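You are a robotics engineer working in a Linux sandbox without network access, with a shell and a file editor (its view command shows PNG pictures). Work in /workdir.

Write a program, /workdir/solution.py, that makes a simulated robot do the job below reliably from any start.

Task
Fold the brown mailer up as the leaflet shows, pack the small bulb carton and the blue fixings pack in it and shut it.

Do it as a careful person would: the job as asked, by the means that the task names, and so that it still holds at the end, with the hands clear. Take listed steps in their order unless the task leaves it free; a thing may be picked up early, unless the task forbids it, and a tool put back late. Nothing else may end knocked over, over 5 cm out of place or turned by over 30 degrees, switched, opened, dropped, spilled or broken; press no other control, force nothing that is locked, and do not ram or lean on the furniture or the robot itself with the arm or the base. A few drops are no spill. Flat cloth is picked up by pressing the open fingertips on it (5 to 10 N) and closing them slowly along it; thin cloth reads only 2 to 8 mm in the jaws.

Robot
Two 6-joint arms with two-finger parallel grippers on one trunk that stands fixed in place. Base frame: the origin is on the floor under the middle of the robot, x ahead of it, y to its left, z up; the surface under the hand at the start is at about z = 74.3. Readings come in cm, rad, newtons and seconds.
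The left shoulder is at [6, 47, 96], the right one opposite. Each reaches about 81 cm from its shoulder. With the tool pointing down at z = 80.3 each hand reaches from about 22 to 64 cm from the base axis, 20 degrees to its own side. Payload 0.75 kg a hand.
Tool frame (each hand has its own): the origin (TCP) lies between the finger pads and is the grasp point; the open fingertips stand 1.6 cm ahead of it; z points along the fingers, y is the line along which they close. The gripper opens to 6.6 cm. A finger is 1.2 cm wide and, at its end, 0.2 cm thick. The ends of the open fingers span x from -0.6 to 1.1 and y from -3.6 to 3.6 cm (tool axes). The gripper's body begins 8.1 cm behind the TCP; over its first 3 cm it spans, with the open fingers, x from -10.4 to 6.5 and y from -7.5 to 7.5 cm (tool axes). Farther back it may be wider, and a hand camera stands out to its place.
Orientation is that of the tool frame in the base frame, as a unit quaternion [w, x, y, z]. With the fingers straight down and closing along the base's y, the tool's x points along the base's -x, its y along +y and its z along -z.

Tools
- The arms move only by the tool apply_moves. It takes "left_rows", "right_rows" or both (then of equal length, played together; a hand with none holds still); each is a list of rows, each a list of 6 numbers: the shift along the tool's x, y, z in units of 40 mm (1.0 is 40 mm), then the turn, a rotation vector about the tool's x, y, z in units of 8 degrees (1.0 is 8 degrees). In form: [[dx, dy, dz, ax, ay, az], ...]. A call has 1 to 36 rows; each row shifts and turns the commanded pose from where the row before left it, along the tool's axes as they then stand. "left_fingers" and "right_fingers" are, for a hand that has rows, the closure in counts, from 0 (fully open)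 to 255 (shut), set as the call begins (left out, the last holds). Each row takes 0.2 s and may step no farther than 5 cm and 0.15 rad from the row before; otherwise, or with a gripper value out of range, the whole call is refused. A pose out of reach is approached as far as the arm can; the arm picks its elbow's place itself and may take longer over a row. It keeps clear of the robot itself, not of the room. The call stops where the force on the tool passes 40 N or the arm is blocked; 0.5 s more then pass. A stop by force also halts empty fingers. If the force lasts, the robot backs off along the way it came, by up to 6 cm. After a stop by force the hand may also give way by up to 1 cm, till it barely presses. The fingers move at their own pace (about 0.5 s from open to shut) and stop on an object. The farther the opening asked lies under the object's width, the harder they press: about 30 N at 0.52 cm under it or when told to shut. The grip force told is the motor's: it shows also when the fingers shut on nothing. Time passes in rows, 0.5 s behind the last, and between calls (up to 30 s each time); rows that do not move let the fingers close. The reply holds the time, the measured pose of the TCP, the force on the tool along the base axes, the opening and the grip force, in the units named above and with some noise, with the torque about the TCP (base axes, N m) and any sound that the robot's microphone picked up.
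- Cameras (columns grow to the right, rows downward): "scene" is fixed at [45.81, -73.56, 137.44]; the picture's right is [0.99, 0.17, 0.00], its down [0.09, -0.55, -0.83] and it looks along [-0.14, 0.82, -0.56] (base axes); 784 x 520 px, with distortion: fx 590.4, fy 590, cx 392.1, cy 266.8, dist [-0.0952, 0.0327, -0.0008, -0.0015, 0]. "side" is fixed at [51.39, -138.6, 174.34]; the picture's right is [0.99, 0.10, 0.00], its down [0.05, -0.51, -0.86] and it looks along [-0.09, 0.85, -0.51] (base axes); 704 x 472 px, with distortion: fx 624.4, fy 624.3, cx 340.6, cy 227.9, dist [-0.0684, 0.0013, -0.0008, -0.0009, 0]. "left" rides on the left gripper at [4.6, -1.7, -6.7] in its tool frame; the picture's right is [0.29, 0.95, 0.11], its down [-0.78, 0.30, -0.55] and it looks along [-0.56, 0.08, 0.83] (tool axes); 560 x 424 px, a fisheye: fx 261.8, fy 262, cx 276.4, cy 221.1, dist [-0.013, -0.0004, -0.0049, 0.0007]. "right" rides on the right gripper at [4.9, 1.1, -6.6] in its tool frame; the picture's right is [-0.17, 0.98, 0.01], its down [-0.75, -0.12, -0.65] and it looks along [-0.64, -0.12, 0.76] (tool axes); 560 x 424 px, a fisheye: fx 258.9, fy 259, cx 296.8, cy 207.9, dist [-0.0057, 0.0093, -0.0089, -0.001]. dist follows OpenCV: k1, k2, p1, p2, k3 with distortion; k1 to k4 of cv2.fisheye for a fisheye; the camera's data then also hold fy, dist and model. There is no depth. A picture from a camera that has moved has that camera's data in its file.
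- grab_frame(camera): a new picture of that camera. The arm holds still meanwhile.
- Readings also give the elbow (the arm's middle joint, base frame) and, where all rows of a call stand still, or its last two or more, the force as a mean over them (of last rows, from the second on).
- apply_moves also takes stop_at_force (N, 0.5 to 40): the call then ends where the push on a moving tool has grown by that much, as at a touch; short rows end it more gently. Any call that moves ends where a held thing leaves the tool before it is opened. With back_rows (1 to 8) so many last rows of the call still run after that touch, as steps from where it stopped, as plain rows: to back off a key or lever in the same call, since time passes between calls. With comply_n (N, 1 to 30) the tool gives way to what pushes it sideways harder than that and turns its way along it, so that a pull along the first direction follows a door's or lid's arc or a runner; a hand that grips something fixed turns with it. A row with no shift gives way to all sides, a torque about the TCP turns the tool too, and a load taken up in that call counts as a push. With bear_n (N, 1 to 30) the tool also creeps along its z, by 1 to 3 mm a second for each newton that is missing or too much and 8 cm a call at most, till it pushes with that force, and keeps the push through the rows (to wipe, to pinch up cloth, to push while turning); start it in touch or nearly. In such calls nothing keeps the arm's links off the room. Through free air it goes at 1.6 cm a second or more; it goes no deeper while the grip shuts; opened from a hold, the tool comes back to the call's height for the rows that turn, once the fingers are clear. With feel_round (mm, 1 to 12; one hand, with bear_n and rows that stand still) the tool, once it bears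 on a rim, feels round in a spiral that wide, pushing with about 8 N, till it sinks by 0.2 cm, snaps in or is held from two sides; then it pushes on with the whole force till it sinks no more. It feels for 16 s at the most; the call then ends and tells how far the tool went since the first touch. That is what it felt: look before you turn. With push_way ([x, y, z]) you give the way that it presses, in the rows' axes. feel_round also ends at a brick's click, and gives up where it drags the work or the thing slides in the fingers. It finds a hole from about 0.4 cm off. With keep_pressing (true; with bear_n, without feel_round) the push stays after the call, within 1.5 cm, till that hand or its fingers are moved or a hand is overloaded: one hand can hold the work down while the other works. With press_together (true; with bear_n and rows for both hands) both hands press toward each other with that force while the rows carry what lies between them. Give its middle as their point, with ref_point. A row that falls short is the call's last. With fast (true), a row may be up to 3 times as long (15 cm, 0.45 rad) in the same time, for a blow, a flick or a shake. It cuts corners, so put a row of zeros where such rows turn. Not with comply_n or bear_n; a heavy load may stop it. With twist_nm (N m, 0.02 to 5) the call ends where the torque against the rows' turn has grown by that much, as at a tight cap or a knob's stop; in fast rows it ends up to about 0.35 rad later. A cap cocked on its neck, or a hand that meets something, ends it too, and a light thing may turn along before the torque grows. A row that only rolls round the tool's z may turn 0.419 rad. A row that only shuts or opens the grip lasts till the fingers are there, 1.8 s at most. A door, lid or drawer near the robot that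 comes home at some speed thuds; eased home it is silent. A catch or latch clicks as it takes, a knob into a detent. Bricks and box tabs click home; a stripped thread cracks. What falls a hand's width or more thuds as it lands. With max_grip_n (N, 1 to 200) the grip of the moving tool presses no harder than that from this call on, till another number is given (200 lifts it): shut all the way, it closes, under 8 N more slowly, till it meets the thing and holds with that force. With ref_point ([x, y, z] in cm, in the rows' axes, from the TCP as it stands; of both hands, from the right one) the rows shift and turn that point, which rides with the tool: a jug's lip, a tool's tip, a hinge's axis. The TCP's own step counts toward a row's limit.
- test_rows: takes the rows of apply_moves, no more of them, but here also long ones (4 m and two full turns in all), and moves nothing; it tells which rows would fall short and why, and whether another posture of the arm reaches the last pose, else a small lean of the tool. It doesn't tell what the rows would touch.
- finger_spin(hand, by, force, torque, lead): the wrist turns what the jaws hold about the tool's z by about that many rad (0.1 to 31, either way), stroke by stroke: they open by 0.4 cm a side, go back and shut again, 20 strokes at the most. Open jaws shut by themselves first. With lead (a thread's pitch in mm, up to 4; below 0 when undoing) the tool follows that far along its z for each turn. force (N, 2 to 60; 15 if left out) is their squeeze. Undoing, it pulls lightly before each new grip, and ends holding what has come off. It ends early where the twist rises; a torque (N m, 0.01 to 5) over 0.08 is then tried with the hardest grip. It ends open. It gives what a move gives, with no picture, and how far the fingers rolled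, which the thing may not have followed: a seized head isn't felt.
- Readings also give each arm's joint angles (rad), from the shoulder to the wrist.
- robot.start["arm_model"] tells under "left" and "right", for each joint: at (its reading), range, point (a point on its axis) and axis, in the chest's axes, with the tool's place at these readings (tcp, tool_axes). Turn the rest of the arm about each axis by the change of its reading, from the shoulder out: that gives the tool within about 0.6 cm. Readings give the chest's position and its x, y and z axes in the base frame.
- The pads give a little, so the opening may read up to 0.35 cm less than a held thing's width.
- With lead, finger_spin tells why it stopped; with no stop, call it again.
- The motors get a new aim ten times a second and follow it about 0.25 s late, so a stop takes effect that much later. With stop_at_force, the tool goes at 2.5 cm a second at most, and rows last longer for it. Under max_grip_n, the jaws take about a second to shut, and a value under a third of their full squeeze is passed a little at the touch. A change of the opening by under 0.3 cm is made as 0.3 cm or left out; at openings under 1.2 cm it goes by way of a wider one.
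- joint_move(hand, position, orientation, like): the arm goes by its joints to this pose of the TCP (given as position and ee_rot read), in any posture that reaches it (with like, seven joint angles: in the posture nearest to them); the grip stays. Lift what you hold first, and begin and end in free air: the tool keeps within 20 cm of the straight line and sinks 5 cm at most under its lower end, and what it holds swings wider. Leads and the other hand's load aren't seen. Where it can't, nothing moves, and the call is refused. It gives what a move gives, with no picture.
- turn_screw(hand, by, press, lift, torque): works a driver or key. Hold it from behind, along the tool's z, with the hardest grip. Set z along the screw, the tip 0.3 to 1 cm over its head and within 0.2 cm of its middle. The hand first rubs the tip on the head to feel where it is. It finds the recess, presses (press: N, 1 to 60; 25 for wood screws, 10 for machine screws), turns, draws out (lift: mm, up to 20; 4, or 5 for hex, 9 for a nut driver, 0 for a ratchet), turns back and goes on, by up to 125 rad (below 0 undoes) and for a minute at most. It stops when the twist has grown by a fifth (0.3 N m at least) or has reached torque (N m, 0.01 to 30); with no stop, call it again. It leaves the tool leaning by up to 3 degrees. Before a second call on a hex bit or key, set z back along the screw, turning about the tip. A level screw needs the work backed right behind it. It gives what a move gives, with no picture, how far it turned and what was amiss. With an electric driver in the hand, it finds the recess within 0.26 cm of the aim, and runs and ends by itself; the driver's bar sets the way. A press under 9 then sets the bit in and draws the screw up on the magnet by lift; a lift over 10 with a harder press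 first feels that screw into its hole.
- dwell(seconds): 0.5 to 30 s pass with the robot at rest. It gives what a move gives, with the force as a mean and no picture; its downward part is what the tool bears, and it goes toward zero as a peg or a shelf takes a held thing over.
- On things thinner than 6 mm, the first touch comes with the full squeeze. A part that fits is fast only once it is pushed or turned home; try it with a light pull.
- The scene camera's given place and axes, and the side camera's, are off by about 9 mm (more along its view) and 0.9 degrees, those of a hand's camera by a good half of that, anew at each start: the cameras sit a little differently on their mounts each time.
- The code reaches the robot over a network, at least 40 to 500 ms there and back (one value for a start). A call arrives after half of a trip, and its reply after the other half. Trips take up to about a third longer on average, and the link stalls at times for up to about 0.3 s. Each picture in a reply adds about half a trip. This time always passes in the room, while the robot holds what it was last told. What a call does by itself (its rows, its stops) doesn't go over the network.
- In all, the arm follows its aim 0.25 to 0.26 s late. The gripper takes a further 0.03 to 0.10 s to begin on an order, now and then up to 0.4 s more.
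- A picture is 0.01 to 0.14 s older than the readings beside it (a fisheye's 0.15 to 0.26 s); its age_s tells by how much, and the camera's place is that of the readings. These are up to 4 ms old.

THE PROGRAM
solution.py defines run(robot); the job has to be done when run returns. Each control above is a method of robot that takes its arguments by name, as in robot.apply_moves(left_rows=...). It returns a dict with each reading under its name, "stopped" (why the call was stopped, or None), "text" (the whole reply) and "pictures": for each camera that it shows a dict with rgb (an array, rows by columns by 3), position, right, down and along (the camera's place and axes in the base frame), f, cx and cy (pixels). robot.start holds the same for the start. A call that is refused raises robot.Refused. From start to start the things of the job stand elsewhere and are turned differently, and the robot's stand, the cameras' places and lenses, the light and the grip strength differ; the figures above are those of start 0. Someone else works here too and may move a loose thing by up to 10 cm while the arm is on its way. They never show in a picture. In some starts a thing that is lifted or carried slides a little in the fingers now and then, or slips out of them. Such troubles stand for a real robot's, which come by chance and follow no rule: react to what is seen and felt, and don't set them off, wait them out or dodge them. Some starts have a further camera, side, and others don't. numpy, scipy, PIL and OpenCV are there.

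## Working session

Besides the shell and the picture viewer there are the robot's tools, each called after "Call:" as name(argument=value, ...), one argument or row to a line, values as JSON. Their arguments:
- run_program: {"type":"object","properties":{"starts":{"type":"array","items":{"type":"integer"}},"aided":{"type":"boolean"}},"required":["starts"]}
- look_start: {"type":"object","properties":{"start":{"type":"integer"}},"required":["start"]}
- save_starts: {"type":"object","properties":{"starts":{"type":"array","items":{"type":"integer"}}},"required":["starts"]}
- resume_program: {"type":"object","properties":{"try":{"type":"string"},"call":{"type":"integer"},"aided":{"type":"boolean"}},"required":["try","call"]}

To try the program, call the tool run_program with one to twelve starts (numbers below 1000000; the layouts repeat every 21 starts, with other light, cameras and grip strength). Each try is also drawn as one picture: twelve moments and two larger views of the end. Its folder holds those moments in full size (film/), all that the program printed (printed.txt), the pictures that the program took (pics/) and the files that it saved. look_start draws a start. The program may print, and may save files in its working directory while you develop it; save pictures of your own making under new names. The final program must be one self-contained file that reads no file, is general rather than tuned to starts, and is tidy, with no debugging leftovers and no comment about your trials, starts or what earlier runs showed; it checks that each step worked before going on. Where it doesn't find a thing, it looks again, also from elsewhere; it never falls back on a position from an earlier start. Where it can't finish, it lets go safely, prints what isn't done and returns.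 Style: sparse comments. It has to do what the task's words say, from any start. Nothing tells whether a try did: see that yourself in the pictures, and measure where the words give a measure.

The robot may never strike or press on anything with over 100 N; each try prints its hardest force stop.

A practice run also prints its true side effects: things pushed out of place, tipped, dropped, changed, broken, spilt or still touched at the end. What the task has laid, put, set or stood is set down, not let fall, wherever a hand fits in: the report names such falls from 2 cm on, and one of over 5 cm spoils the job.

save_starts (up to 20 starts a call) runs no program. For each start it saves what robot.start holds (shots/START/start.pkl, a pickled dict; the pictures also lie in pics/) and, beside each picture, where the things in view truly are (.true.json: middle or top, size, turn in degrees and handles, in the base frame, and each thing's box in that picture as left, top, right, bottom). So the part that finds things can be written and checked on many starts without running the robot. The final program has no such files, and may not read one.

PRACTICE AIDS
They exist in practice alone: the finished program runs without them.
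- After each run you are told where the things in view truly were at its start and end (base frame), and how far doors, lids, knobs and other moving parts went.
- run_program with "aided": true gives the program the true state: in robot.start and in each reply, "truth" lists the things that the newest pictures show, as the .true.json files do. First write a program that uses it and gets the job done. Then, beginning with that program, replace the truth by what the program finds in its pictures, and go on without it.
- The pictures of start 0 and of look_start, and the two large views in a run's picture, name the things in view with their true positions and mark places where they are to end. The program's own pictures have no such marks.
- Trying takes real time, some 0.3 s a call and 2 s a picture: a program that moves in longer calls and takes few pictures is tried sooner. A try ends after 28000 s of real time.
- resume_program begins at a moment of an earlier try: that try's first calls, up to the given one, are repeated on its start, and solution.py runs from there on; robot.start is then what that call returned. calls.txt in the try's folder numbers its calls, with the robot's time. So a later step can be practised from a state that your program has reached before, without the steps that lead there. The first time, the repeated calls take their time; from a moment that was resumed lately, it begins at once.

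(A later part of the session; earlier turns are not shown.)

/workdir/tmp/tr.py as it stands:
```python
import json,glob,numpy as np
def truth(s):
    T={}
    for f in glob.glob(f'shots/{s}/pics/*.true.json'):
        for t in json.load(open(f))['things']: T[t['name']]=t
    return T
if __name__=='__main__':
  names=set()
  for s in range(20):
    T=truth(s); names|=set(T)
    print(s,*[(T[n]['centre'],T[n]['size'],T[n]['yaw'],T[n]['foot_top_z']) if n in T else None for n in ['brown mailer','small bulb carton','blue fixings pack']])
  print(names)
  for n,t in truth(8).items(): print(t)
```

```bash
cd /workdir && cat src/00_base.py src/10_arm.py src/20_model.py
```

```text
"""Fold the brown mailer, pack the bulb carton and the fixings pack, and shut it.

Lengths are in cm. The mailer's frame has its origin on the table under the middle of the
base, u towards the lid, v to the left. A hand's pose is that of the point between its
fingertips. Moves are written for the right side and mirrored for the left.
"""
import cv2
import numpy as np
from scipy.ndimage import map_coordinates
from scipy.optimize import least_squares
from scipy.spatial.transform import Rotation

X, Y, Z = np.eye(3)
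SIDE = {"left": 1.0, "right": -1.0}
OTHER = {"left": "right", "right": "left"}
MIRROR = np.diag([1.0, -1.0, 1.0, 1.0])
rad, deg = np.radians, np.degrees


class Stuck(Exception):
    """A step that could not be done."""


def unit(v):
    v = np.asarray(v, float)
    return v / np.maximum(np.linalg.norm(v, axis=-1, keepdims=True), 1e-12)


def rotation(w):
    return cv2.Rodrigues(np.asarray(w, float))[0]


def turn_between(A, B):
    return Rotation.from_matrix(A[:3, :3].T @ B[:3, :3]).as_rotvec()


def pose(R=None, p=(0, 0, 0)):
    T = np.eye(4)
    if R is not None:
        T[:3, :3] = R
    T[:3, 3] = p
    return T


def shifted(T, by):
    return pose(T[:3, :3], T[:3, 3] + by)


def inv(T):
    return pose(T[:3, :3].T, -T[:3, :3].T @ T[:3, 3])


def apply(T, points):
    return np.asarray(points, float) @ T[:3, :3].T + T[:3, 3]


def about(point, axis, angle):
    R = rotation(np.asarray(axis, float) * angle)
    return pose(R, np.asarray(point, float) - R @ point)


def flat_pose(x, y, z, yaw):
    return pose(rotation(Z * yaw), (x, y, z))


def levelled(T, z):
    return flat_pose(T[0, 3], T[1, 3], z, np.arctan2(T[1, 0], T[0, 0]))


def blend(A, B, t):
    return pose(A[:3, :3] @ rotation(t * turn_between(A, B)), (1 - t) * A[:3, 3] + t * B[:3, 3])


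def axes_from(z, x):
    z = unit(z)
    x = unit(np.asarray(x, float) - np.dot(x, z) * z)
    return np.array([x, np.cross(z, x), z]).T


def tool(lean_u, lean_v, heading):
    """Axes of a tool that points down, its x at a heading, then tipped towards +u and +v."""
    h = rad(heading)
    return rotation(rad([lean_v, -lean_u, 0])) @ axes_from(-Z, (np.cos(h), np.sin(h), 0))


def sided(hand, T):
    return T if hand == "right" else MIRROR @ T @ MIRROR


def between(keys, x):
    """The rest of a table's row, interpolated over its first column."""
    first, *others = np.array(keys, float).T
    return [np.interp(x, first, column) for column in others]
# Arms

UPPER_ARM, FOREARM, CRANK = 30.59, 30.0, 0.1956
TIP = np.array([0.36, 0.0, 1.6])
WRIST_TO_TIP = TIP + 20.0 * Z
JOINT_STIFFNESS = np.array([62.0, 240.0, 250.0, 100.0, 140.0, 12.0])
WIDE = 6.6
PLATFORM = np.array([(-40, 17), (-70, 70), (79.3, 83.3)], float)
BODY = np.array([[(-3.2, 1.6), (-7.5, 7.5), (-10.5, -7.2)],
                 [(-11, -3), (-2.3, 2.3), (-13.5, -8.5)],
                 [(2, 6.6), (-1.5, 3.2), (-9.3, -6.2)],
                 [(-3, 2.5), (-2.5, 2.5), (-23, -10)]]) - TIP[:, None]


def shoulder(hand):
    return np.array([6.0, 47.0 * SIDE[hand], 96.0])


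def chain(hand, q):
    """Hand pose, joint axes and points on those axes."""
    m = -SIDE[hand]
    R0 = rotation(Z * m * q[0])
    elbow = shoulder(hand) + R0 @ rotation(Y * (q[1] + CRANK)) @ Z * UPPER_ARM
    R1 = R0 @ rotation(Y * (q[1] + q[2]))
    wrist = elbow + R1[:, 2] * FOREARM
    R2 = R1 @ rotation(Z * m * q[3])
    R = R2 @ rotation(Y * q[4]) @ rotation(Z * m * q[5])
    axes = np.array([m * Z, R0[:, 1], R0[:, 1], m * R1[:, 2], R2[:, 1], m * R[:, 2]])
    points = np.array([shoulder(hand), shoulder(hand), elbow, wrist, wrist, wrist])
    return pose(R, wrist + R @ WRIST_TO_TIP), axes, points


def joints(hand, T):
    w = apply(T, -WRIST_TO_TIP) - shoulder(hand)
    d = np.clip(np.linalg.norm(w), 5.0, UPPER_ARM + FOREARM - 1e-3)
    waist = np.arctan2(w[1], w[0])
    lean = np.arctan2(np.hypot(w[0], w[1]), w[2])
    excess = UPPER_ARM ** 2 - FOREARM ** 2
    upper = lean - np.arccos((d * d + excess) / (2 * UPPER_ARM * d)) - CRANK
    fore = lean + np.arccos((d * d - excess) / (2 * FOREARM * d))
    R = (rotation(Z * waist) @ rotation(Y * fore)).T @ T[:3, :3]
    m = -SIDE[hand]
    return np.array([m * waist, upper, fore - upper, m * np.arctan2(R[1, 2], R[0, 2]),
                     np.arccos(np.clip(R[2, 2], -1, 1)), m * np.arctan2(R[2, 1], -R[2, 0])])


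def joint_room(q):
    """Least distance in rad from a joint's end, a straight elbow or a straight wrist."""
    return min(1.15 - q[1], q[2] - 0.55, 2.75 - q[2], 2.9 - abs(q[3]), q[4] - 0.2, 2.0 - q[4],
               2.92 - abs(q[5]))


def finger_section(back):
    """Extent (x from, x to, y from, y to) of a finger, so far behind its tip."""
    return (np.interp(back, [0, 3, 6.6], [-0.5, -1.55, -3.4]),
            np.interp(back, [0, 3, 4.7, 6.6], [0.5, 1.1, 1.45, 2.0]),
            np.interp(back, [0, 3, 8.8], [0, 0.28, 1.1]),
            np.interp(back, [0, 3, 5, 6.7], [0.2, 1.45, 2.2, 2.6]))


def finger_points(opening, pitch=0.5):
    back = np.arange(0, 8.8, pitch)
    x0, x1, y0, y1 = finger_section(back)
    return np.vstack([np.c_[x, s * (opening / 2 + y), -back]
                      for s in (1, -1) for x in (x0, x1) for y in (y0, y1)])


def box_points(box):
    grid = np.stack(np.meshgrid(*[np.linspace(a, b, int((b - a) / 2) + 2) for a, b in box]), -1)
    grid = grid.reshape(-1, 3)
    return grid[((grid == box[:, 0]) | (grid == box[:, 1])).sum(1) >= 2]


BODY_POINTS = np.vstack([box_points(box) for box in BODY])


def hand_points(hand, T, opening):
    return apply(T, np.vstack([BODY_POINTS * [1, -SIDE[hand], 1], finger_points(opening, 1.5)]))


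def outside(excess):
    return np.linalg.norm(np.maximum(excess, 0), axis=-1) + np.minimum(excess.max(-1), 0)


def box_distance(points, box):
    return outside(np.maximum(box[..., 0] - points, points - box[..., 1]))


def body_distance(hand, T, points):
    local = apply(inv(T), points) * [1, -SIDE[hand], 1]
    return box_distance(local[:, None], BODY).min()


def finger_distance(T, opening, points):
    x, y, z = apply(inv(T), points).T
    y = np.abs(y) - opening / 2
    x0, x1, y0, y1 = finger_section(-z)
    return outside(np.c_[np.maximum(x0 - x, x - x1) * 0.95, np.maximum(y0 - y, (y - y1) * 0.92),
                         np.maximum(z, -z - 8.8)]).min()


class Arm:
    """One arm: its calibration, and the rows that make its soft joints follow a path."""

    def __init__(self, hand, reply):
        self.hand = hand
        self.offset = np.zeros(6)
        self.drag = np.zeros(6)
        self.trim = np.zeros(6)
        self.read(reply)
        self.width = self.opening
        self.mount = None
        self.resync()

    def read(self, reply):
        self.q = np.delete(np.asarray(reply[self.hand + "_joint angles"], float), 2)
        self.opening = reply[self.hand + "_opening"]
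        self.felt = np.asarray(reply[self.hand + "_contact_force"], float)

    @property
    def pose(self):
        return chain(self.hand, self.q + self.offset)[0]

    def resync(self):
        self.goal, self.push = self.pose, np.zeros(3)
        self.sent = self.command(self.goal, self.push)

    def command(self, T, push):
        """The TCP pose to ask for so that the hand rests at T and pushes with that force."""
        q = joints(self.hand, T)
        _, axes, points = chain(self.hand, q)
        reach = 0.6 * np.sin(q[1] + 0.2) + 0.4 * np.sin(q[1] + q[2]) - 0.75
        sag = np.array([0, 17 + 28 * reach, 6, 0, 0, 0]) / 1000
        friction = np.array([2, 13 + 12 * reach, 7.5, 3, 4, 3]) / 1000
        strain = np.cross(axes, T[:3, 3] - points) @ push / 100 / JOINT_STIFFNESS
        aim = q - self.offset - sag + self.drag * friction + strain + self.trim
        return chain(self.hand, aim)[0] @ pose(None, -TIP)

    def correct(self, most=0.02):
        """Learns from where the arm came to rest."""
        miss = joints(self.hand, self.goal) - self.offset - self.q
        self.trim = np.clip(self.trim + 0.85 * miss, -most, most)

    def row(self, T, push):
        moved = joints(self.hand, T) - joints(self.hand, self.goal)
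        self.drag = np.clip(self.drag + moved / 0.005, -1, 1)
        self.goal, self.push = T, push
        aim = self.command(T, push)
        shift, turn = apply(inv(self.sent), aim[:3, 3]), turn_between(self.sent, aim)
        part = 1 / max(1.0, np.linalg.norm(shift) / 4.9, np.linalg.norm(turn) / 0.148)
        self.sent = self.sent @ pose(rotation(turn * part), shift * part)
        return [float(v) for v in np.r_[shift / 4, turn / rad(8)] * part]
# The mailer

CARD = 0.3


def blank_panels():
    """name: (parent, point on the crease, crease axis, outline), as the blank lies flat."""
    def both(half):
        return half + [(u, -v) for u, v in half[::-1]]

    notch = [(-11.15 + 0.95 * np.sin(a), 0.95 * np.cos(a)) for a in rad([0, 35, 70])]
    tuck = [(26.83, 5.4), (26.7, 6.3), (26.1, 7.2), (25, 7.6), (21.71, 7.75)]
    ear = [(5.65, 8.99), (10.95, 8.99), (10.8, 11.3), (9.3, 13.75), (6.1, 13.75), (5.65, 13.2)]
    wing = [(11.4, 8.2), (20.85, 8.2), (19.25, 12.92), (15.85, 12.92), (13.9, 11.7), (13, 11.05),
            (12.1, 10), (11.55, 9)]
    outer = [(-5.55, 9.33), (5.55, 9.33), (5.55, 15.14), (-5.55, 15.14)]
    top = [(-5.15, 15.14), (5.15, 15.14), (5.15, 15.82), (-5.15, 15.82)]
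    inner = [(-5.15, 15.82), (5.15, 15.82), (4.87, 21.25), (-4.87, 21.25)]
    panels = {
        "base": (None, None, None, both([(5.4, 9.33), (-5.4, 9.33)])),
        "front": ("base", (-5.4, 0), Y, both([(-5.4, 8.99), (-11.15, 8.99)] + notch)),
        "back": ("base", (5.4, 0), -Y, both([(11.22, 8.99), (5.4, 8.99)])),
        "lid": ("back", (11.22, 0), -Y, both([(21.71, 8.2), (11.22, 8.2)])),
        "tuck": ("lid", (21.71, 0), -Y, both(tuck)),
    }
    for side, s in SIDE.items():
        for name, parent, outline in (
                ("back ear", "back", ear), ("front ear", "front", [(-u, v) for u, v in ear[::-1]]),
                ("wing", "lid", wing), ("outer", "base", outer),
                ("top", side + " outer", top), ("inner", side + " top", inner)):
            crease = (0, s * min(v for _, v in outline))
            panels[f"{side} {name}"] = (parent, crease, s * X, [(u, s * v) for u, v in outline][::int(s)])
    return panels


PANELS = blank_panels()
CREASES = list(PANELS)[1:]
OUTLINES = {name: np.array(panel[3], float) for name, panel in PANELS.items()}


def named(side, panel):
    return panel if panel in PANELS else f"{side} {panel}".replace("_", " ")


def fold(angles):
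    """Pose of each panel in the mailer's frame, for crease angles in degrees."""
    frames = {"base": np.eye(4)}
    for name in CREASES:
        parent, point, axis, _ = PANELS[name]
        frames[name] = frames[parent] @ about([*point, CARD / 2], axis, rad(angles.get(name, 0.0)))
    return frames


def depth_in(name, point):
    return cv2.pointPolygonTest(OUTLINES[name].astype(np.float32), (float(point[0]), float(point[1])), True)


def rim(name, pitch):
    """Points along a panel's outline, and the outward directions there."""
    points, normals = [], []
    for a, b in zip(OUTLINES[name], np.roll(OUTLINES[name], -1, 0)):
        count = int(np.linalg.norm(b - a) / pitch + 0.5)
        along = unit(b - a)
        points += [[*(a + (b - a) * (k + 0.5) / count), CARD / 2] for k in range(count)]
        normals += [[along[1], -along[0], 0]] * count
    return np.array(points), np.array(normals)


def face(name, pitch):
    low, high = OUTLINES[name].min(0), OUTLINES[name].max(0)
    us, vs = [np.linspace(a, b, int((b - a) / pitch) + 3)[1:-1] for a, b in zip(low, high)]
    return np.array([(u, v, CARD / 2) for u in us for v in vs if depth_in(name, (u, v)) > 0.2])


SURFACE = {name: np.vstack([np.c_[outline, np.full(len(outline), CARD / 2)], rim(name, 0.8)[0], face(name, 1.6)])
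           for name, outline in OUTLINES.items()}


def card_points(angles, skip=()):
    frames = fold(angles)
    return np.vstack([apply(frames[name], SURFACE[name]) for name in PANELS if name not in skip])
```

```bash
cd /workdir && cat src/40_rig.py dev/h.py dev/mk dev/o; tail -30 solution.py
```

```text
# Moving

class Rig:
    """Both arms, what is known of the mailer, and moves that keep clear of it."""

    def __init__(self, robot):
        self.robot = robot
        self.arms = {hand: Arm(hand, robot.start) for hand in SIDE}
        for hand, arm in self.arms.items():
            arm.mount = inv(arm.pose) @ Picture(robot.start["pictures"][hand]).T
            arm.sent = pose(tool(0, 0, 180), apply(arm.pose, -TIP) + 0.65 * Z)
        self.M = flat_pose(35, 0, 74.3, 0)
        self.angles = dict.fromkeys(CREASES, 0.0)
        self.items = {}
        self.heard = ""

    def note(self, reply):
        for arm in self.arms.values():
            arm.read(reply)
        self.heard += reply["text"]

    def wait(self, seconds):
        self.note(self.robot.dwell(seconds=float(np.clip(seconds, 0.5, 30))))

    def look(self, hand):
        arm = self.arms[hand]
        picture = Picture(self.robot.grab_frame(camera=hand)["pictures"][hand])
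        picture.T, picture.q = arm.pose @ arm.mount, arm.q
        return picture

    def play(self, tracks, grip=None, **options):
        """Sends one row for each (pose, push) of the tracks; False if the robot cut them short."""
        for hand, width in (grip or {}).items():
            self.arms[hand].width = width
            options[hand + "_fingers"] = int(round(255 * (1 - np.clip(width / WIDE, 0, 1))))
        for first in range(0, max(map(len, tracks.values())), 36):
            rows = {hand + "_rows": [self.arms[hand].row(*point) for point in track[first:first + 36]]
                    for hand, track in tracks.items()}
            reply = self.robot.apply_moves(**rows, **options)
            self.note(reply)
            if reply["stopped"] or "out of reach" in reply["text"]:
                for hand in tracks:
                    self.arms[hand].resync()
                return False
        return True

    def move(self, hand, path, push=(0, 0, 0), step=1.0, grip=None, **options):
        """Goes through the poses in straight lines while the push changes evenly to the one given."""
        arm = self.arms[hand]
        poses = [arm.goal]
        for T in np.reshape(path, (-1, 4, 4)):
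            last = poses[-1]
            count = int(max(np.linalg.norm(T[:3, 3] - last[:3, 3]) / step,
                            np.linalg.norm(turn_between(last, T)) / 0.1)) + 1
            poses += [blend(last, T, (k + 1) / count) for k in range(count)]
        poses += poses[-1:] * int(np.linalg.norm(np.subtract(push, arm.push)) / 4 + 2 - len(poses))
        pushes = np.linspace(arm.push, push, len(poses))
        return self.play({hand: list(zip(poses, pushes))[1:]}, None if grip is None else {hand: grip}, **options)

    def approach(self, hand, T, within=0.13):
        """Goes to T through free air, and again the same way for as long as the hand lands off it."""
        arm = self.arms[hand]
        path, origin = [T, T], arm.goal
        for _ in range(4):
            self.move(hand, path, step=0.6)
            if np.linalg.norm((arm.pose - T)[:3, 3] * (1, 1, 0.5)) < within:
                break
            arm.correct()
            path = [origin, origin, T, T]

    def sweep(self, routes, grip=None):
        """Moves hands along routes of joint angles."""
        tracks = {}
        for hand, route in routes.items():
            route = [joints(hand, self.arms[hand].goal), *route]
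            tracks[hand] = []
            for a, b in zip(route, route[1:]):
                way = [chain(hand, q)[0] for q in np.linspace(a, b, 9)]
                pace = max(max(np.linalg.norm(B[:3, 3] - A[:3, 3]) / 3, np.linalg.norm(turn_between(A, B)) / 0.13)
                           for A, B in zip(way, way[1:]))
                count = int(max(8 * pace, np.abs(b - a).max() / 0.2)) + 2
                tracks[hand] += [(chain(hand, q)[0], np.zeros(3)) for q in np.linspace(a, b, count)[1:]]
        length = max(map(len, tracks.values())) + 2
        return self.play({hand: track + track[-1:] * (length - len(track)) for hand, track in tracks.items()}, grip)

    def obstacles(self, hand):
        other = self.arms[OTHER[hand]]
        things = [apply(T, box_points(np.c_[-size, size] / 2)) for T, size in self.items.values()]
        return np.vstack([apply(self.M, card_points(self.angles)), *things,
                          hand_points(other.hand, other.pose, other.opening)])

    def clearance(self, hand, T, opening, obstacles):
        own = hand_points(hand, T, opening)
        return min(body_distance(hand, T, obstacles), finger_distance(T, opening, obstacles),
                   box_distance(own, PLATFORM).min(), own[:, 2].min() - self.M[2, 3],
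                   self.back_limit - own[:, 0].max())

    def route(self, hand, T, margin=1.5):
        """A short list of joint angles that leads to T and keeps the hand clear of everything."""
        arm, obstacles = self.arms[hand], self.obstacles(hand)
        start, end = joints(hand, arm.goal), joints(hand, T)
        scale = np.array([55, 50, 35, 15, 22, 10])

        def room(q):
            return self.clearance(hand, chain(hand, q)[0], arm.opening, obstacles)

        ends = [(q, room(q)) for q in (start, end)]

        def free(a, b):
            count = int(np.linalg.norm((b - a) * scale) / 1.2) + 2
            for q in np.linspace(a, b, count)[np.argsort(np.arange(count) % 4, kind="stable")]:
                least = min(margin, *[had - 0.15 + 0.1 * np.linalg.norm((q - e) * scale) for e, had in ends])
                if room(q) < least:
                    return False
            return True

        if free(start, end):
            return [end]
        random = np.random.default_rng(0)
        trees = [[[start]], [[end]]]
        for attempt in range(1500):
            tree, facing = trees[attempt % 2], trees[1 - attempt % 2]
            branch = tree[random.integers(len(tree))]
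            last = chain(hand, branch[-1])[0]
            away = random.uniform(0, 5) * Z - random.uniform(0, 5) * last[:3, 2] + random.normal(0, 2.5, 3)
            q = joints(hand, shifted(last, away))
            q[3:] += random.uniform(0, 0.6) * random.integers(2) * (facing[0][0] - q)[3:]
            if joint_room(q) < min(0, joint_room(branch[-1])) or not free(branch[-1], q):
                continue
            tree.append(branch + [q])
            nearest = min(facing, key=lambda way: np.linalg.norm((way[-1] - q) * scale) - 3 * len(way))
            if free(q, nearest[-1]):
                way = (tree[-1] + nearest[::-1])[::1 if attempt % 2 == 0 else -1]
                for k in range(len(way) - 2, 0, -1):
                    if free(way[k - 1], way[k + 1]):
                        del way[k]
                return way[1:]
        raise Stuck(f"the {hand} hand finds no clear way")

    def travel(self, hand, T, grip=None):
        arm = self.arms[hand]
        arm.trim = np.zeros(6)
        if grip is not None and abs(grip - arm.width) > 0.05:
            obstacles, here = self.obstacles(hand), arm.goal
            for _ in range(7):
                if all(finger_distance(here, w, obstacles) > 1 for w in np.linspace(arm.opening, grip, 4)):
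                    break
                here = shifted(here, -here[:3, 2])
            if here is not arm.goal:
                self.move(hand, here)
            self.move(hand, here, grip=grip)
        if not self.sweep({hand: self.route(hand, T)}):
            raise Stuck(f"the {hand} hand was stopped on its way")

    back_limit = 57.0
"""Dev harness: logging robot, truth, marks for resume, dry run."""
import sys,os,pickle,copy,contextlib,glob,time,traceback
sys.path.insert(0,'/workdir/dev')
import util as U
import lib
from lib import *
np.set_printoptions(precision=2,suppress=True,linewidth=200)
NAME={'':'base','front wall':'front','back wall':'back','lid':'lid','tuck flap':'tuck'}
SHORT={'front':'F','back':'B','lid':'L','tuck':'T'}
for s in SIDE:
    for a,b,c in (('front ear','front ear','fe'),('back ear','back ear','be'),('outer wall','outer','o'),('wall top','top','t'),('inner wall','inner','i'),('lid wing','wing','w')):
        NAME[s+' '+a]=s+' '+b; SHORT[s+' '+b]=s[0]+c
def yaw(M): return np.arctan2(M[1,0],M[0,0])
class Spy:
    def __init__(s,robot):
        s.r=robot; s.start=robot.start if 'left' in robot.start.get('pictures',{}) else {**robot.start,'pictures':U.start(0)['pictures']}; s.Refused=robot.Refused; s.n=0; s.log=[]; s.ang=dict.fromkeys(CREASES,0.); s.Mt=None; s.G=np.eye(4); s.T={}; s.marks={}; s.tag=''; s.said={}; s.t=0; s.tilt=0; s.verbose=None; s.take(robot.start); s.rig=None
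    def take(s,r):
        s.t=r.get('time',s.t); fresh={t['name']:t for t in r.get('truth',[])}; s.T.update(fresh)
        s.fresh={NAME[n[13:]]:t for n,t in fresh.items() if n.startswith('brown mailer') and n[13:] in NAME}
        for n,t in s.fresh.items():
            if 'now' in t: s.ang[n]=t['now']
        F=fold(s.ang); A=[];B=[]
        def known(n): return n=='base' or n in s.fresh and known(PANELS[n][0])
        for k,n in NAME.items():
            if n in s.fresh and known(n): A.append(apply(F[n],[*U.CEN[k],.15])); B.append(s.fresh[n]['centre'])
        if len(A)>2:
            A=np.array(A);B=np.array(B);a=A-A.mean(0);b=B-B.mean(0)
            R=rotation(Z*np.arctan2((a[:,0]*b[:,1]-a[:,1]*b[:,0]).sum(),(a*b)[:,:2].sum())); s.Mt=pose(R,B.mean(0)-R@A.mean(0))
        if 'base' in s.fresh: s.tilt=s.fresh['base'].get('tilt',0)
    def __getattr__(s,name):
        if name.startswith('__'): raise AttributeError
        def call(**k):
            r=getattr(s.r,name)(**k); s.n+=1; s.take(r)
            e=dict(kind=name,n=s.n,tag=s.tag,ang=dict(s.ang),fresh=set(s.fresh),Mt=s.Mt,G=s.G,tilt=s.tilt,state=s.state(),items={k:v for k,v in s.T.items() if k in('small bulb carton','blue fixings pack')})
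            if name=='grab_frame': e.update(cam=k['camera'],pic=r['pictures'][k['camera']],kind='pic',M=s.Mt,truth={})
            else:
                e.update(text=r['text'])
                extra=[l for l in r['text'].split('\n') if not l.startswith(('time','left_','right_','chest','left joints','right joints','stop'))]
                if extra or r.get('stopped'): print('   !',s.n,r.get('stopped'),[x.replace('out of reach, approached as far as the arm can','OOR') for x in extra])
            s.log.append(e)
            if s.verbose and name!='grab_frame': s.rig.note(r); s.say(name[:2],s.verbose)
            return r
        return call
    def state(s): return copy.deepcopy({k:v for k,v in vars(s.rig).items() if k not in ('robot','heard') and not callable(v)})
    def mark(s,name,quiet=False):
        s.marks[name]=dict(rig=s.state(),spy=copy.deepcopy({k:getattr(s,k) for k in ('n','ang','Mt','G','T')}))
        if not quiet: print(f'== {name} call {s.n} t{s.t:.0f}')
    def restore(s,run,name):
        m=pickle.load(open(U.rundir(run)+'/marks.pkl','rb'))[name]; vars(s.rig).update(m['rig']); vars(s).update(m['spy'])
        for a in s.rig.arms.values(): vars(a).setdefault('trim',np.zeros(6))
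    def gauge(s):
        if s.Mt is not None: s.G=s.rig.M@inv(s.Mt)
    def sync(s):
        if isinstance(s.r,Fake): return
        z=s.rig.M[2,3]; s.rig.M=s.G@s.Mt; s.rig.M[2,3]=z; s.rig.angles.update(s.ang)
    def pic(s,cam,tag=''):
        s.tag=tag; s.grab_frame(camera=cam); s.tag=''
    def say(s,tag,h=None):
        f=lambda v,k=1:','.join(f'{round(x,k)+0:.{k}f}' for x in v); t=f'{s.n} {tag}'
        if h: a=s.rig.arms[h]; t+=f" {h[0]} {f(apply(inv(s.rig.M),a.pose[:3,3]))} lag {f(10*(a.pose[:3,3]-a.goal[:3,3]),0)} F {f(a.felt,0)} g{a.opening:.2f}"
        if s.Mt is not None:
            D=inv(s.rig.M)@s.G@s.Mt; v=np.r_[D[:3,3],deg(yaw(D))/5]
            if np.abs(v-s.said.get('M',0)).max()>.12 or s.tilt: t+=f' dM {f(D[:3,3])},{deg(yaw(D)):.1f}'+(f' tilt{s.tilt}' if s.tilt else ''); s.said['M']=v
            for n in CREASES:
                if abs(s.ang[n]-s.said.get(n,0))>1: t+=f' {SHORT[n]}={s.ang[n]:.0f}'; s.said[n]=s.ang[n]
        print(t)
    def steps(s,hand,track,n,cams=(),tag='',**k):
        for i in range(0,len(track),n):
            ok=s.rig.play({hand:track[i:i+n]},**k)
            for c in cams: s.pic(c,f'{tag}{i+n}')
            s.say(f'{tag}{i+n}',hand)
            if not ok: raise Stuck('stopped')
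class Fake:
    Refused=Exception
    def __init__(s,S): s.start=U.start(S); s.start['truth']=list(U.truth(S).values()); s.t=0
    def sync(s): pass
    def reply(s):
        r=dict(text='time',stopped=None,time=s.t)
        for h,a in s.spy.rig.arms.items(): r.update({h+'_joint angles':np.insert(joints(h,a.goal)-a.offset,2,0),h+'_opening':a.width,h+'_contact_force':[0,0,0]})
        return r
    def grab_frame(s,camera): return dict(pictures={camera:s.start['pictures'].get(camera,s.start['pictures']['scene'])})
    def dwell(s,seconds): s.t+=seconds; return s.reply()
    def apply_moves(s,**k):
        s.t+=.7+.2*len(k.get('left_rows') or k['right_rows']); rig=s.spy.rig; W={}
        for h,Ts in s.rows.items():
            a=rig.arms[h]; o=rig.arms[OTHER[h]]
            for T in Ts:
                P=hand_points(h,T,a.width); O=hand_points(o.hand,o.goal,o.width)
                for key,v,lim in (('joint',joint_room(joints(h,T)),0),('plat',box_distance(P,PLATFORM).min(),1),('table',apply(T,BODY_POINTS*[1,-SIDE[h],1])[:,2].min()-rig.M[2,3],1),('hands',min(body_distance(h,T,O),body_distance(o.hand,o.goal,P),finger_distance(T,a.width,O)) if len(s.rows)==1 else 9,1.4)):
                    if v<min(lim,W.get(h[0]+key,9)): W[h[0]+key]=round(float(v),2)
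        s.rows={}
        if W: print(f'   warn {s.spy.n+1}: {W}')
        return s.reply()
def launch(robot,main,cls=None):
    spy=Spy(robot); rig=spy.rig=(cls or getattr(lib,'Job',Rig))(spy)
    def observe(tag,**expect):
        rig.angles.update(expect); spy.pic('left',tag); spy.pic('right',tag); rig.wait(.5); spy.say(tag); spy.sync(); spy.mark(tag+str(spy.n),True)
    def dbg(hand,**ang):
        a=rig.arms[hand]; ang={(n if n in PANELS else hand+' '+n.replace('_',' ')):v for n,v in ang.items()}; tag=' '.join(f'{v:.0f}' for v in ang.values())
        if spy.dry: report(rig,hand,a.goal,{**rig.angles,**ang},a.width,tag)
        else: spy.pic(spy.cam or hand,'d'+tag); spy.say('d'+tag,hand)
    spy.cam='scene'; rig.dbg=dbg
    if not hasattr(rig,'observe'): rig.observe=observe
    if isinstance(robot,Fake):
        robot.spy=spy; robot.rows={}; row=Arm.row
        def spyrow(a,T,p): robot.rows.setdefault(a.hand,[]).append(T); return row(a,T,p)
        Arm.row=spyrow; spy.dry=True; main(rig,spy); print('calls',spy.n,'time',round(robot.t)); return
    spy.dry=False
    with open('out.txt','w',buffering=1) as f, contextlib.redirect_stdout(f):
        try: main(rig,spy)
        except Exception: print(traceback.format_exc()[-700:])
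        finally: pickle.dump(spy.log,open('log.pkl','wb')); pickle.dump(spy.marks,open('marks.pkl','wb'))
def report(j,hand,T,ang,width,tag=''):
    q=joints(hand,T); F=fold(ang); o=j.arms[OTHER[hand]]; P=hand_points(hand,T,width); O=hand_points(o.hand,o.goal,o.width)
    C={n:apply(j.M@F[n],SURFACE[n]) for n in PANELS}
    b=min((body_distance(hand,T,c),n) for n,c in C.items())
    fp=apply(T,finger_points(width,.25)); f=[]
    for n,c in C.items():
        l=apply(inv(j.M@F[n]),fp); d=finger_distance(T,width,c)
        for p in l[np.abs(l[:,2]-.15)<d]:
            if depth_in(n,p)>0: d=min(d,abs(p[2]-.15))
        f.append((d-.15,n))
    hands=min(body_distance(hand,T,O),body_distance(o.hand,o.goal,P),finger_distance(T,width,O),finger_distance(o.goal,o.width,P))
    print(f"{tag} q345 {q[3]:.1f} {q[4]:.2f} {q[5]:.1f} room {joint_room(q):.2f} hands {hands:.1f} plat {box_distance(P,PLATFORM).min():.1f} tab {apply(T,BODY_POINTS*[1,-SIDE[hand],1])[:,2].min()-j.M[2,3]:.1f}/{fp[:,2].min()-j.M[2,3]:.1f} xmax {P[:,0].max():.0f} body {SHORT.get(b[1],'b')} {b[0]:.1f} fing",' '.join(f"{SHORT.get(n,'b')} {d:.1f}" for d,n in sorted(f) if d<.8))
def check(j,hand,crease,lead,keys,width=WIDE):
    for k in keys:
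        T=j.stroke(hand,crease,lead,[(0,*k[1:])])[0][0]; report(j,hand,T,{**j.angles,crease.format(hand):k[1]},width,str(k[1]))
#!/bin/bash
{ echo "import sys; sys.path.insert(0,'/workdir/dev')
from h import *
def run(robot): launch(robot,main)"; cat; } > /workdir/solution.py
/workdir/dev/dry $1
#!/bin/bash
cd /workdir
n=$(ls runs | tail -1 | cut -d_ -f1)
for d in runs/${n}_*; do echo "== $d"; cat $d/out.txt | tr -s ' ' | cut -c1-260; done
[ -n "$1" ] && python3 dev/show.py l "$@"
true
import sys; sys.path.insert(0,'/workdir/dev')
from h import *
def run(robot): launch(robot,main)
def main(j,s):
    s.restore(36,'held186'); h,o='left','right'
    j.bend(o,FRONT); j.observe('up',front=90)
    if j.angles['front']<70: return
    j.fold_ears(o)
    j.let_go(h); j.hold(o, tool(0, 40, -90), (0, -13.2), 12); j.observe('held')
    j.fold_ears(h); j.raise_side(h)
    if s.dry: j.roll_over(h)
```

Call:
resume_program(
  try="036_start6",
  call=186,
  aided=true,
)

```text
start 6: the program ran to its end; ended at 436 s after 86 calls; force stops 1, the hardest at 49 N; side effects: the hand isn't clear of spares box; picture: runs/037_start6/film.png
truly, at the start (base frame, cm): brown mailer middle [36.0, 5.0, 74.0], turned -97.0 degrees; small bulb carton middle [30.2, -29.1, 75.6], turned -107.0 degrees; brown mailer inside top [36.4, 5.0, 74.2], turned -97.0 degrees; blue fixings pack middle [34.4, 39.0, 74.8], turned -94.0 degrees; brown mailer left wall top middle [37.8, 20.4, 74.0], turned to 0.0 degrees (shut 90.0, open 0.0); brown mailer left inner wall middle [38.2, 23.6, 74.0], turned to 0.0 degrees (shut 90.0, open 0.0); brown mailer left outer wall middle [37.4, 17.2, 74.0], turned to -0.0 degrees (shut 90.0, open 0.0); brown mailer left front ear middle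 [29.2, 17.3, 74.0], turned to -0.0 degrees (shut 90.0, open 0.0); brown mailer left back ear middle [45.4, 15.4, 74.0], turned to 0.0 degrees (shut 90.0, open 0.0); brown mailer front wall middle [27.8, 6.0, 74.0], turned to 0.0 degrees (shut 90.0, open 0.0); brown mailer back wall middle [44.3, 4.1, 74.0], turned to -0.0 degrees (shut 90.0, open 0.0); brown mailer left lid wing middle [53.6, 13.4, 74.0], turned to 0.0 degrees (shut 90.0, open 0.0); brown mailer right front ear middle [26.6, -5.3, 74.0], turned to -0.0 degrees (shut 90.0, open 0.0); brown mailer right outer wall middle [34.6, -7.1, 74.0], turned to -0.0 degrees (shut 90.0, open 0.0); brown mailer right wall top middle [34.2, -10.3, 74.0], turned to 0.0 degrees (shut 90.0, open 0.0); brown mailer right inner wall middle [33.9, -13.5, 74.0], turned to 0.0 degrees (shut 90.0, open 0.0)
truly, at the end (base frame, cm): brown mailer middle [49.4, -11.6, 74.0], turned -59.0 degrees; small bulb carton middle [30.2, -29.1, 75.6], turned -107.0 degrees; brown mailer inside top [49.7, -11.4, 74.2], turned -59.0 degrees; blue fixings pack middle [34.4, 39.0, 74.8], turned -94.0 degrees; brown mailer right outer wall middle [55.7, -22.1, 74.1], turned to 0.2 degrees (shut 90.0, open 0.0); brown mailer right back ear middle [61.0, -17.8, 76.5], turned to -12.2 degrees (shut 90.0, open 0.0); brown mailer left inner wall middle [39.9, 4.0, 76.8], turned to 7.7 degrees (shut 90.0, open 0.0); brown mailer back wall middle [54.7, -8.4, 76.8], turned to 72.4 degrees (shut 90.0, open 0.0); brown mailer right wall top middle [57.4, -24.9, 74.1], turned to 0.9 degrees (shut 90.0, open 0.0); brown mailer right front ear middle [49.6, -24.7, 76.6], turned to -8.7 degrees (shut 90.0, open 0.0); brown mailer left wall top middle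 [41.5, 1.4, 75.6], turned to 0.9 degrees (shut 90.0, open 0.0); brown mailer front wall middle [44.0, -14.9, 76.8], turned to 72.5 degrees (shut 90.0, open 0.0); brown mailer right lid wing middle [62.2, -16.0, 84.6], turned to 0.3 degrees (shut 90.0, open 0.0); brown mailer lid middle [56.8, -7.1, 84.6], turned to 0.4 degrees (shut 90.0, open 0.0); brown mailer right inner wall middle [59.0, -27.6, 74.6], turned to 8.6 degrees (shut 90.0, open 0.0); brown mailer left outer wall middle [43.1, -1.2, 74.8], turned to 14.5 degrees (shut 90.0, open 0.0)
truly, parts that move: brown mailer left wall top turns from 90 (shut) to 0 (open) degrees: 0 at the start, -1.5 to 8.6 on the way, 0.9 at the end; brown mailer left inner wall turns from 90 (shut) to 0 (open) degrees: 0 at the start, 0 to 15.3 on the way, 7.7 at the end; brown mailer left outer wall turns from 90 (shut) to 0 (open) degrees: -0 at the start, -14.9 to 40.4 on the way, 14.5 at the end; brown mailer left front ear turns from 90 (shut) to 0 (open) degrees: -0 at the start, -30.4 to 0.4 on the way, -13 at the end; brown mailer left back ear turns from 90 (shut) to 0 (open) degrees: 0 at the start, -35.3 to 6.1 on the way, -12.9 at the end; brown mailer front wall turns from 90 (shut) to 0 (open) degrees: 0 at the start, 0 to 150 on the way, 72.5 at the end; brown mailer back wall turns from 90 (shut) to 0 (open) degrees: -0 at the start, -0 to 145.2 on the way, 72.4 at the end; brown mailer left lid wing turns from 90 (shut) to 0 (open) degrees: 0 at the start, -0.5 to 5.9 on the way, 0.1 at the end
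```

```bash
cd /workdir && dev/o; cat dev/show.py
```

```text
== runs/037_start6
191 d158 r 0.6,2.4,4.4 lag -1,1,8 F -13,-17,18 g4.46 dM 0.9,-0.2,0.0,3.1 F=142 B=82 lbe=-10 lfe=-8 lw=1 lt=1 li=7 rbe=-16 rfe=-7 rw=1 ri=7
195 d158 r 1.0,2.5,3.9 lag 3,2,3 F -7,-3,20 g4.36 F=150 lfe=-30 rfe=-30
199 up F=83 lfe=-12 rfe=-12
205 d156 r 5.6,-7.2,3.7 lag 21,-11,15 F -8,-14,20 g0.00 dM 4.1,-3.1,0.6,17.4 tilt3 F=74 B=81 lfe=-8 lo=-12 lt=7 li=2 rfe=-9 ro=3
 ! 207 stopped in row 2 (right hand): the force on the tool passed its limit at 49 N (the readings are from after the stop); the commanded pose is now the measured one []
208 d156 r 5.9,-7.4,3.8 lag 0,0,0 F 0,-1,5 g0.00 dM 4.2,-3.0,0.6,17.5 tilt3 lt=4 li=5 rfe=-8
212 ear dM 3.9,-3.1,0.1,16.5 F=59 lo=-1 lt=-2 li=3 rfe=-9 ro=1
217 d153 r -2.7,-7.5,4.8 lag 20,-8,24 F -5,-3,3 g0.00 dM 0.0,0.0,0.1,0.0 F=66
220 d153 r -4.2,-6.0,2.5 lag 0,0,1 F 1,0,3 g0.00
224 ear
234 held li=5
240 d156 l 4.3,4.3,5.3 lag 12,-12,31 F -4,7,4 g0.00 dM -1.6,-6.2,0.1,6.6 lbe=-5 lw=-0
244 d156 l 4.9,5.0,4.7 lag 15,-4,24 F 6,-1,12 g0.00 dM -1.0,-6.3,0.6,12.6 tilt8 F=69 B=71 lbe=-10 lw=5 lo=2 rbe=-13 rfe=-12
248 ear dM -5.0,-5.5,0.6,15.7 tilt7 B=65 lbe=-8 lw=0 lo=1 rbe=-9
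 ! 251 None ['left hand OOR: row 9 (row 9: joint 6 at its end (1 is at the shoulder); short by 0.5 cm and 0.035 rad)']
252 d153 l -5.7,11.1,4.3 lag 0,0,0 F 1,-5,-5 g0.00 dM 1.9,-0.3,0.1,-5.4 F=71 B=68 rbe=-13
253 d153 l -5.7,11.1,4.3 lag 0,0,0 F 1,-5,-5 g0.00
 ! 254 None ['left hand OOR: row 3 (row 3: joint 6 at its end (1 is at the shoulder); short by 0.5 cm and 0.087 rad)']
257 ear dM 2.2,-0.6,0.1,-5.8
262 d0 l 0.2,19.0,1.3 lag 4,-2,0 F -4,5,4 g3.49 dM 0.0,-0.4,0.1,-0.2
264 d27 17 l 0.2,16.8,5.9 lag 2,-1,-5 F 2,-1,-3 g3.53 dM 0.0,-2.4,1.6,-0.3 tilt7 lo=3 lt=2 li=8
266 d58 17 l 0.1,12.5,9.3 lag 1,1,-5 F -5,7,1 g3.53 dM 0.1,-3.6,2.7,-0.0 tilt11 B=72 lo=11 lt=8 li=15 rbe=-11 ro=5 rt=3
268 d90 17 l 0.3,7.2,9.8 lag 3,2,-4 F -8,10,1 g3.53 dM 0.1,-5.1,2.2,-0.3 tilt9 F=72 lbe=-13 lfe=-13 lo=40 lt=6 li=12 rfe=-9
272 side dM 0.4,-4.3,0.1,-1.8 lo=14 lt=1 li=8 rbe=-12 rw=0 ro=0 rt=1 ri=9
from util import *
import argparse
a=argparse.ArgumentParser(); a.add_argument('run'); a.add_argument('-c',default=''); a.add_argument('-t',default=''); a.add_argument('-n',type=int,default=3); a.add_argument('-w',type=int,default=560); a.add_argument('-s',default=':'); a.add_argument('-z',type=float,default=0)
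a=a.parse_args()
L=[e for e in load(a.run) if e['kind']=='pic' and (not a.c or e['cam'] in a.c.split(',')) and any(t in e['tag'] for t in a.t.split(','))]
L=eval('L['+a.s+']') if ':' in a.s else [L[int(i)] for i in a.s.split(',')]
ims=[]
for e in L:
    p=Picture(e['pic']); im=p.rgb
    if a.z and e['cam'] in('scene','side'):
        c=np.array(e['M'][:3,3] if e.get('M') is not None else e['truth'].get('brown mailer',{'centre':[36,0,74]})['centre'])+[2,0,5]
        x,y=p.project(c); r=a.z*p.f[0]/np.linalg.norm(c-p.T[:3,3]); k=a.w/(2*r)
        im=cv2.warpAffine(im,np.array([[k,0,a.w/2-k*x],[0,k,a.w*.378-k*y]]),(a.w,int(a.w*.757)),flags=cv2.INTER_CUBIC)
    im=cv2.resize(im,(a.w,int(a.w*im.shape[0]/im.shape[1])),interpolation=cv2.INTER_AREA if a.w<im.shape[1] else cv2.INTER_CUBIC)
    im=(255*(im/255.)**0.8).astype(np.uint8)
    ims.append(label(im,f"{e['n']} {e['cam']} {e['tag']}"))
save('a',grid(ims,a.n)); print(len(ims))
```

```bash
cd /workdir && python3 dev/show.py l -c scene -z 22 -n 3 -s 0:6 -w 480
```

```text
6
```

View /workdir/tmp/a.png

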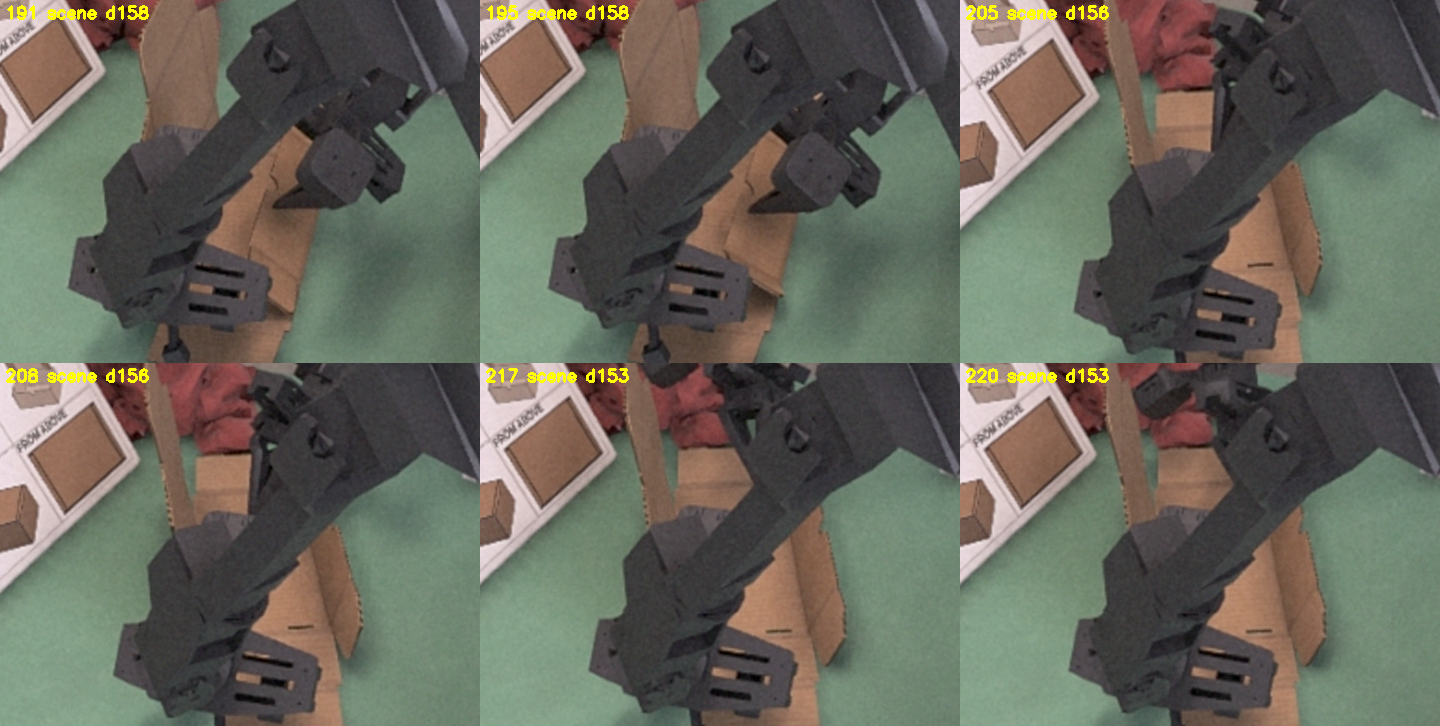

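```bash
cd /workdir && cat dev/tr.py; python3 dev/tr.py 37 right 195 212; python3 dev/show.py l -c left,right -n 4 -s 0:4 -w 400
```

```text
from h import *
import sys
run,hand,a,b=sys.argv[1],sys.argv[2],int(sys.argv[3]),int(sys.argv[4])
for e in U.load(run):
    if a<=e['n']<=b:
        st=e['state']; arm=st['arms'][hand]
        if 'text' in e:
            import re
            m=re.search(hand+r'.joint[a-z ]*: *\[([^\]]*)\]',e['text']); arm.q=np.delete(np.array(eval(m.group(1))),2)
            arm.opening=float(re.search(hand+r'_opening: *([-0-9.]+)',e['text']).group(1))
        B=inv(st['M']); f=lambda T:[apply(B@T,(0,s*arm.opening/2,0)) for s in (1,-1)]
        print(e['n'],e['kind'][:4],*f(arm.pose),'goal',f(arm.goal)[0],{SHORT[k]:round(v) for k,v in e['ang'].items() if k in e['fresh'] and abs(v)>3})
195 pic [-0.63  2.46  2.5 ] [2.7  2.45 5.33] goal [-0.98  2.3   2.19] {'F': 150, 'B': 82, 'lbe': -10, 'lfe': -30, 'li': 7, 'rbe': -16, 'rfe': -30}
196 appl [-7.47  1.85  3.31] [-3.91  1.72  6.06] goal [-7.24  2.3   4.74] {'F': 83, 'B': 82, 'lbe': -10, 'lfe': -12, 'li': 7, 'rfe': -12}
197 pic [-7.47  1.85  3.31] [-3.91  1.72  6.06] goal [-7.24  2.3   4.74] {'F': 83, 'B': 82, 'lbe': -10, 'lfe': -12, 'li': 7, 'rfe': -12}
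198 pic [-7.47  1.85  3.31] [-3.91  1.72  6.06] goal [-7.24  2.3   4.74] {'F': 83, 'B': 82, 'lbe': -10, 'lfe': -12, 'li': 7, 'rfe': -12}
199 dwel [-7.48  1.76  3.32] [-3.92  1.63  6.07] goal [-7.24  2.3   4.74] {'F': 83, 'B': 82, 'lbe': -10, 'lfe': -12, 'li': 7, 'rfe': -12}
200 appl [-8.71  2.78  5.45] [-5.21  2.58  8.26] goal [-8.6   3.    5.51] {'F': 83, 'B': 82, 'lbe': -10, 'lfe': -12, 'li': 7, 'rfe': -12}
201 appl [-6.98  2.61  7.01] [-6.98  2.61  7.01] goal [-6.86  2.91  6.93] {'F': 83, 'B': 82, 'lbe': -10, 'lfe': -12, 'li': 7, 'rfe': -12}
202 appl [  9.92 -13.6    3.19] [  9.92 -13.6    3.19] goal [  9.59 -13.75   3.01] {'B': 81, 'lbe': -10, 'lfe': -12, 'rbe': -16, 'rfe': -12, 'ri': 7}
203 appl [  8.69 -12.     0.78] [  8.69 -12.     0.78] goal [  8.53 -12.07   0.75] {'B': 81, 'lbe': -10, 'lfe': -12, 'rbe': -16, 'rfe': -12, 'ri': 7}
204 appl [ 5.62 -7.25  3.71] [ 5.62 -7.25  3.71] goal [ 3.66 -5.93  2.19] {'F': 74, 'B': 81, 'lbe': -10, 'lfe': -8, 'lo': -12, 'lt': 7, 'rbe': -16, 'rfe': -9}
205 pic [ 5.62 -7.25  3.71] [ 5.62 -7.25  3.71] goal [ 3.66 -5.93  2.19] {'F': 74, 'B': 81, 'lbe': -10, 'lfe': -8, 'lo': -12, 'lt': 7, 'rbe': -16, 'rfe': -9}
206 appl [ 5.82 -7.29  3.67] [ 5.82 -7.29  3.67] goal [ 3.66 -5.93  2.19] {'F': 74, 'B': 81, 'lbe': -10, 'lfe': -8, 'lo': -15, 'lt': 9, 'rbe': -16, 'rfe': -8, 'ro': 4}
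207 appl [ 5.91 -7.36  3.8 ] [ 5.91 -7.36  3.8 ] goal [ 3.66 -5.93  2.19] {'F': 73, 'B': 81, 'lbe': -10, 'lfe': -8, 'lo': -13, 'lt': 5, 'li': 5, 'rbe': -16, 'rfe': -8, 'ro': 3}
208 pic [ 5.91 -7.36  3.8 ] [ 5.91 -7.36  3.8 ] goal [ 5.91 -7.36  3.8 ] {'F': 73, 'B': 81, 'lbe': -10, 'lfe': -8, 'lo': -12, 'lt': 4, 'li': 5, 'rbe': -16, 'rfe': -8, 'ro': 3}
209 appl [  1.99 -10.55   2.3 ] [  1.99 -10.55   2.3 ] goal [  2.21 -10.95   1.77] {'F': 59, 'lbe': -10, 'lfe': -8, 'rbe': -16, 'rfe': -9, 'ri': 7}
210 pic [  1.99 -10.55   2.3 ] [  1.99 -10.55   2.3 ] goal [  2.21 -10.95   1.77] {'F': 59, 'lbe': -10, 'lfe': -8, 'rbe': -16, 'rfe': -9, 'ri': 7}
211 pic [  1.99 -10.55   2.3 ] [  1.99 -10.55   2.3 ] goal [  2.21 -10.95   1.77] {'F': 59, 'lbe': -10, 'lfe': -8, 'rbe': -16, 'rfe': -9, 'ri': 7}
212 dwel [  1.9  -10.57   2.19] [  1.9  -10.57   2.19] goal [  2.21 -10.95   1.77] {'F': 59, 'lbe': -10, 'lfe': -8, 'rbe': -16, 'rfe': -9, 'ri': 7}
4
```

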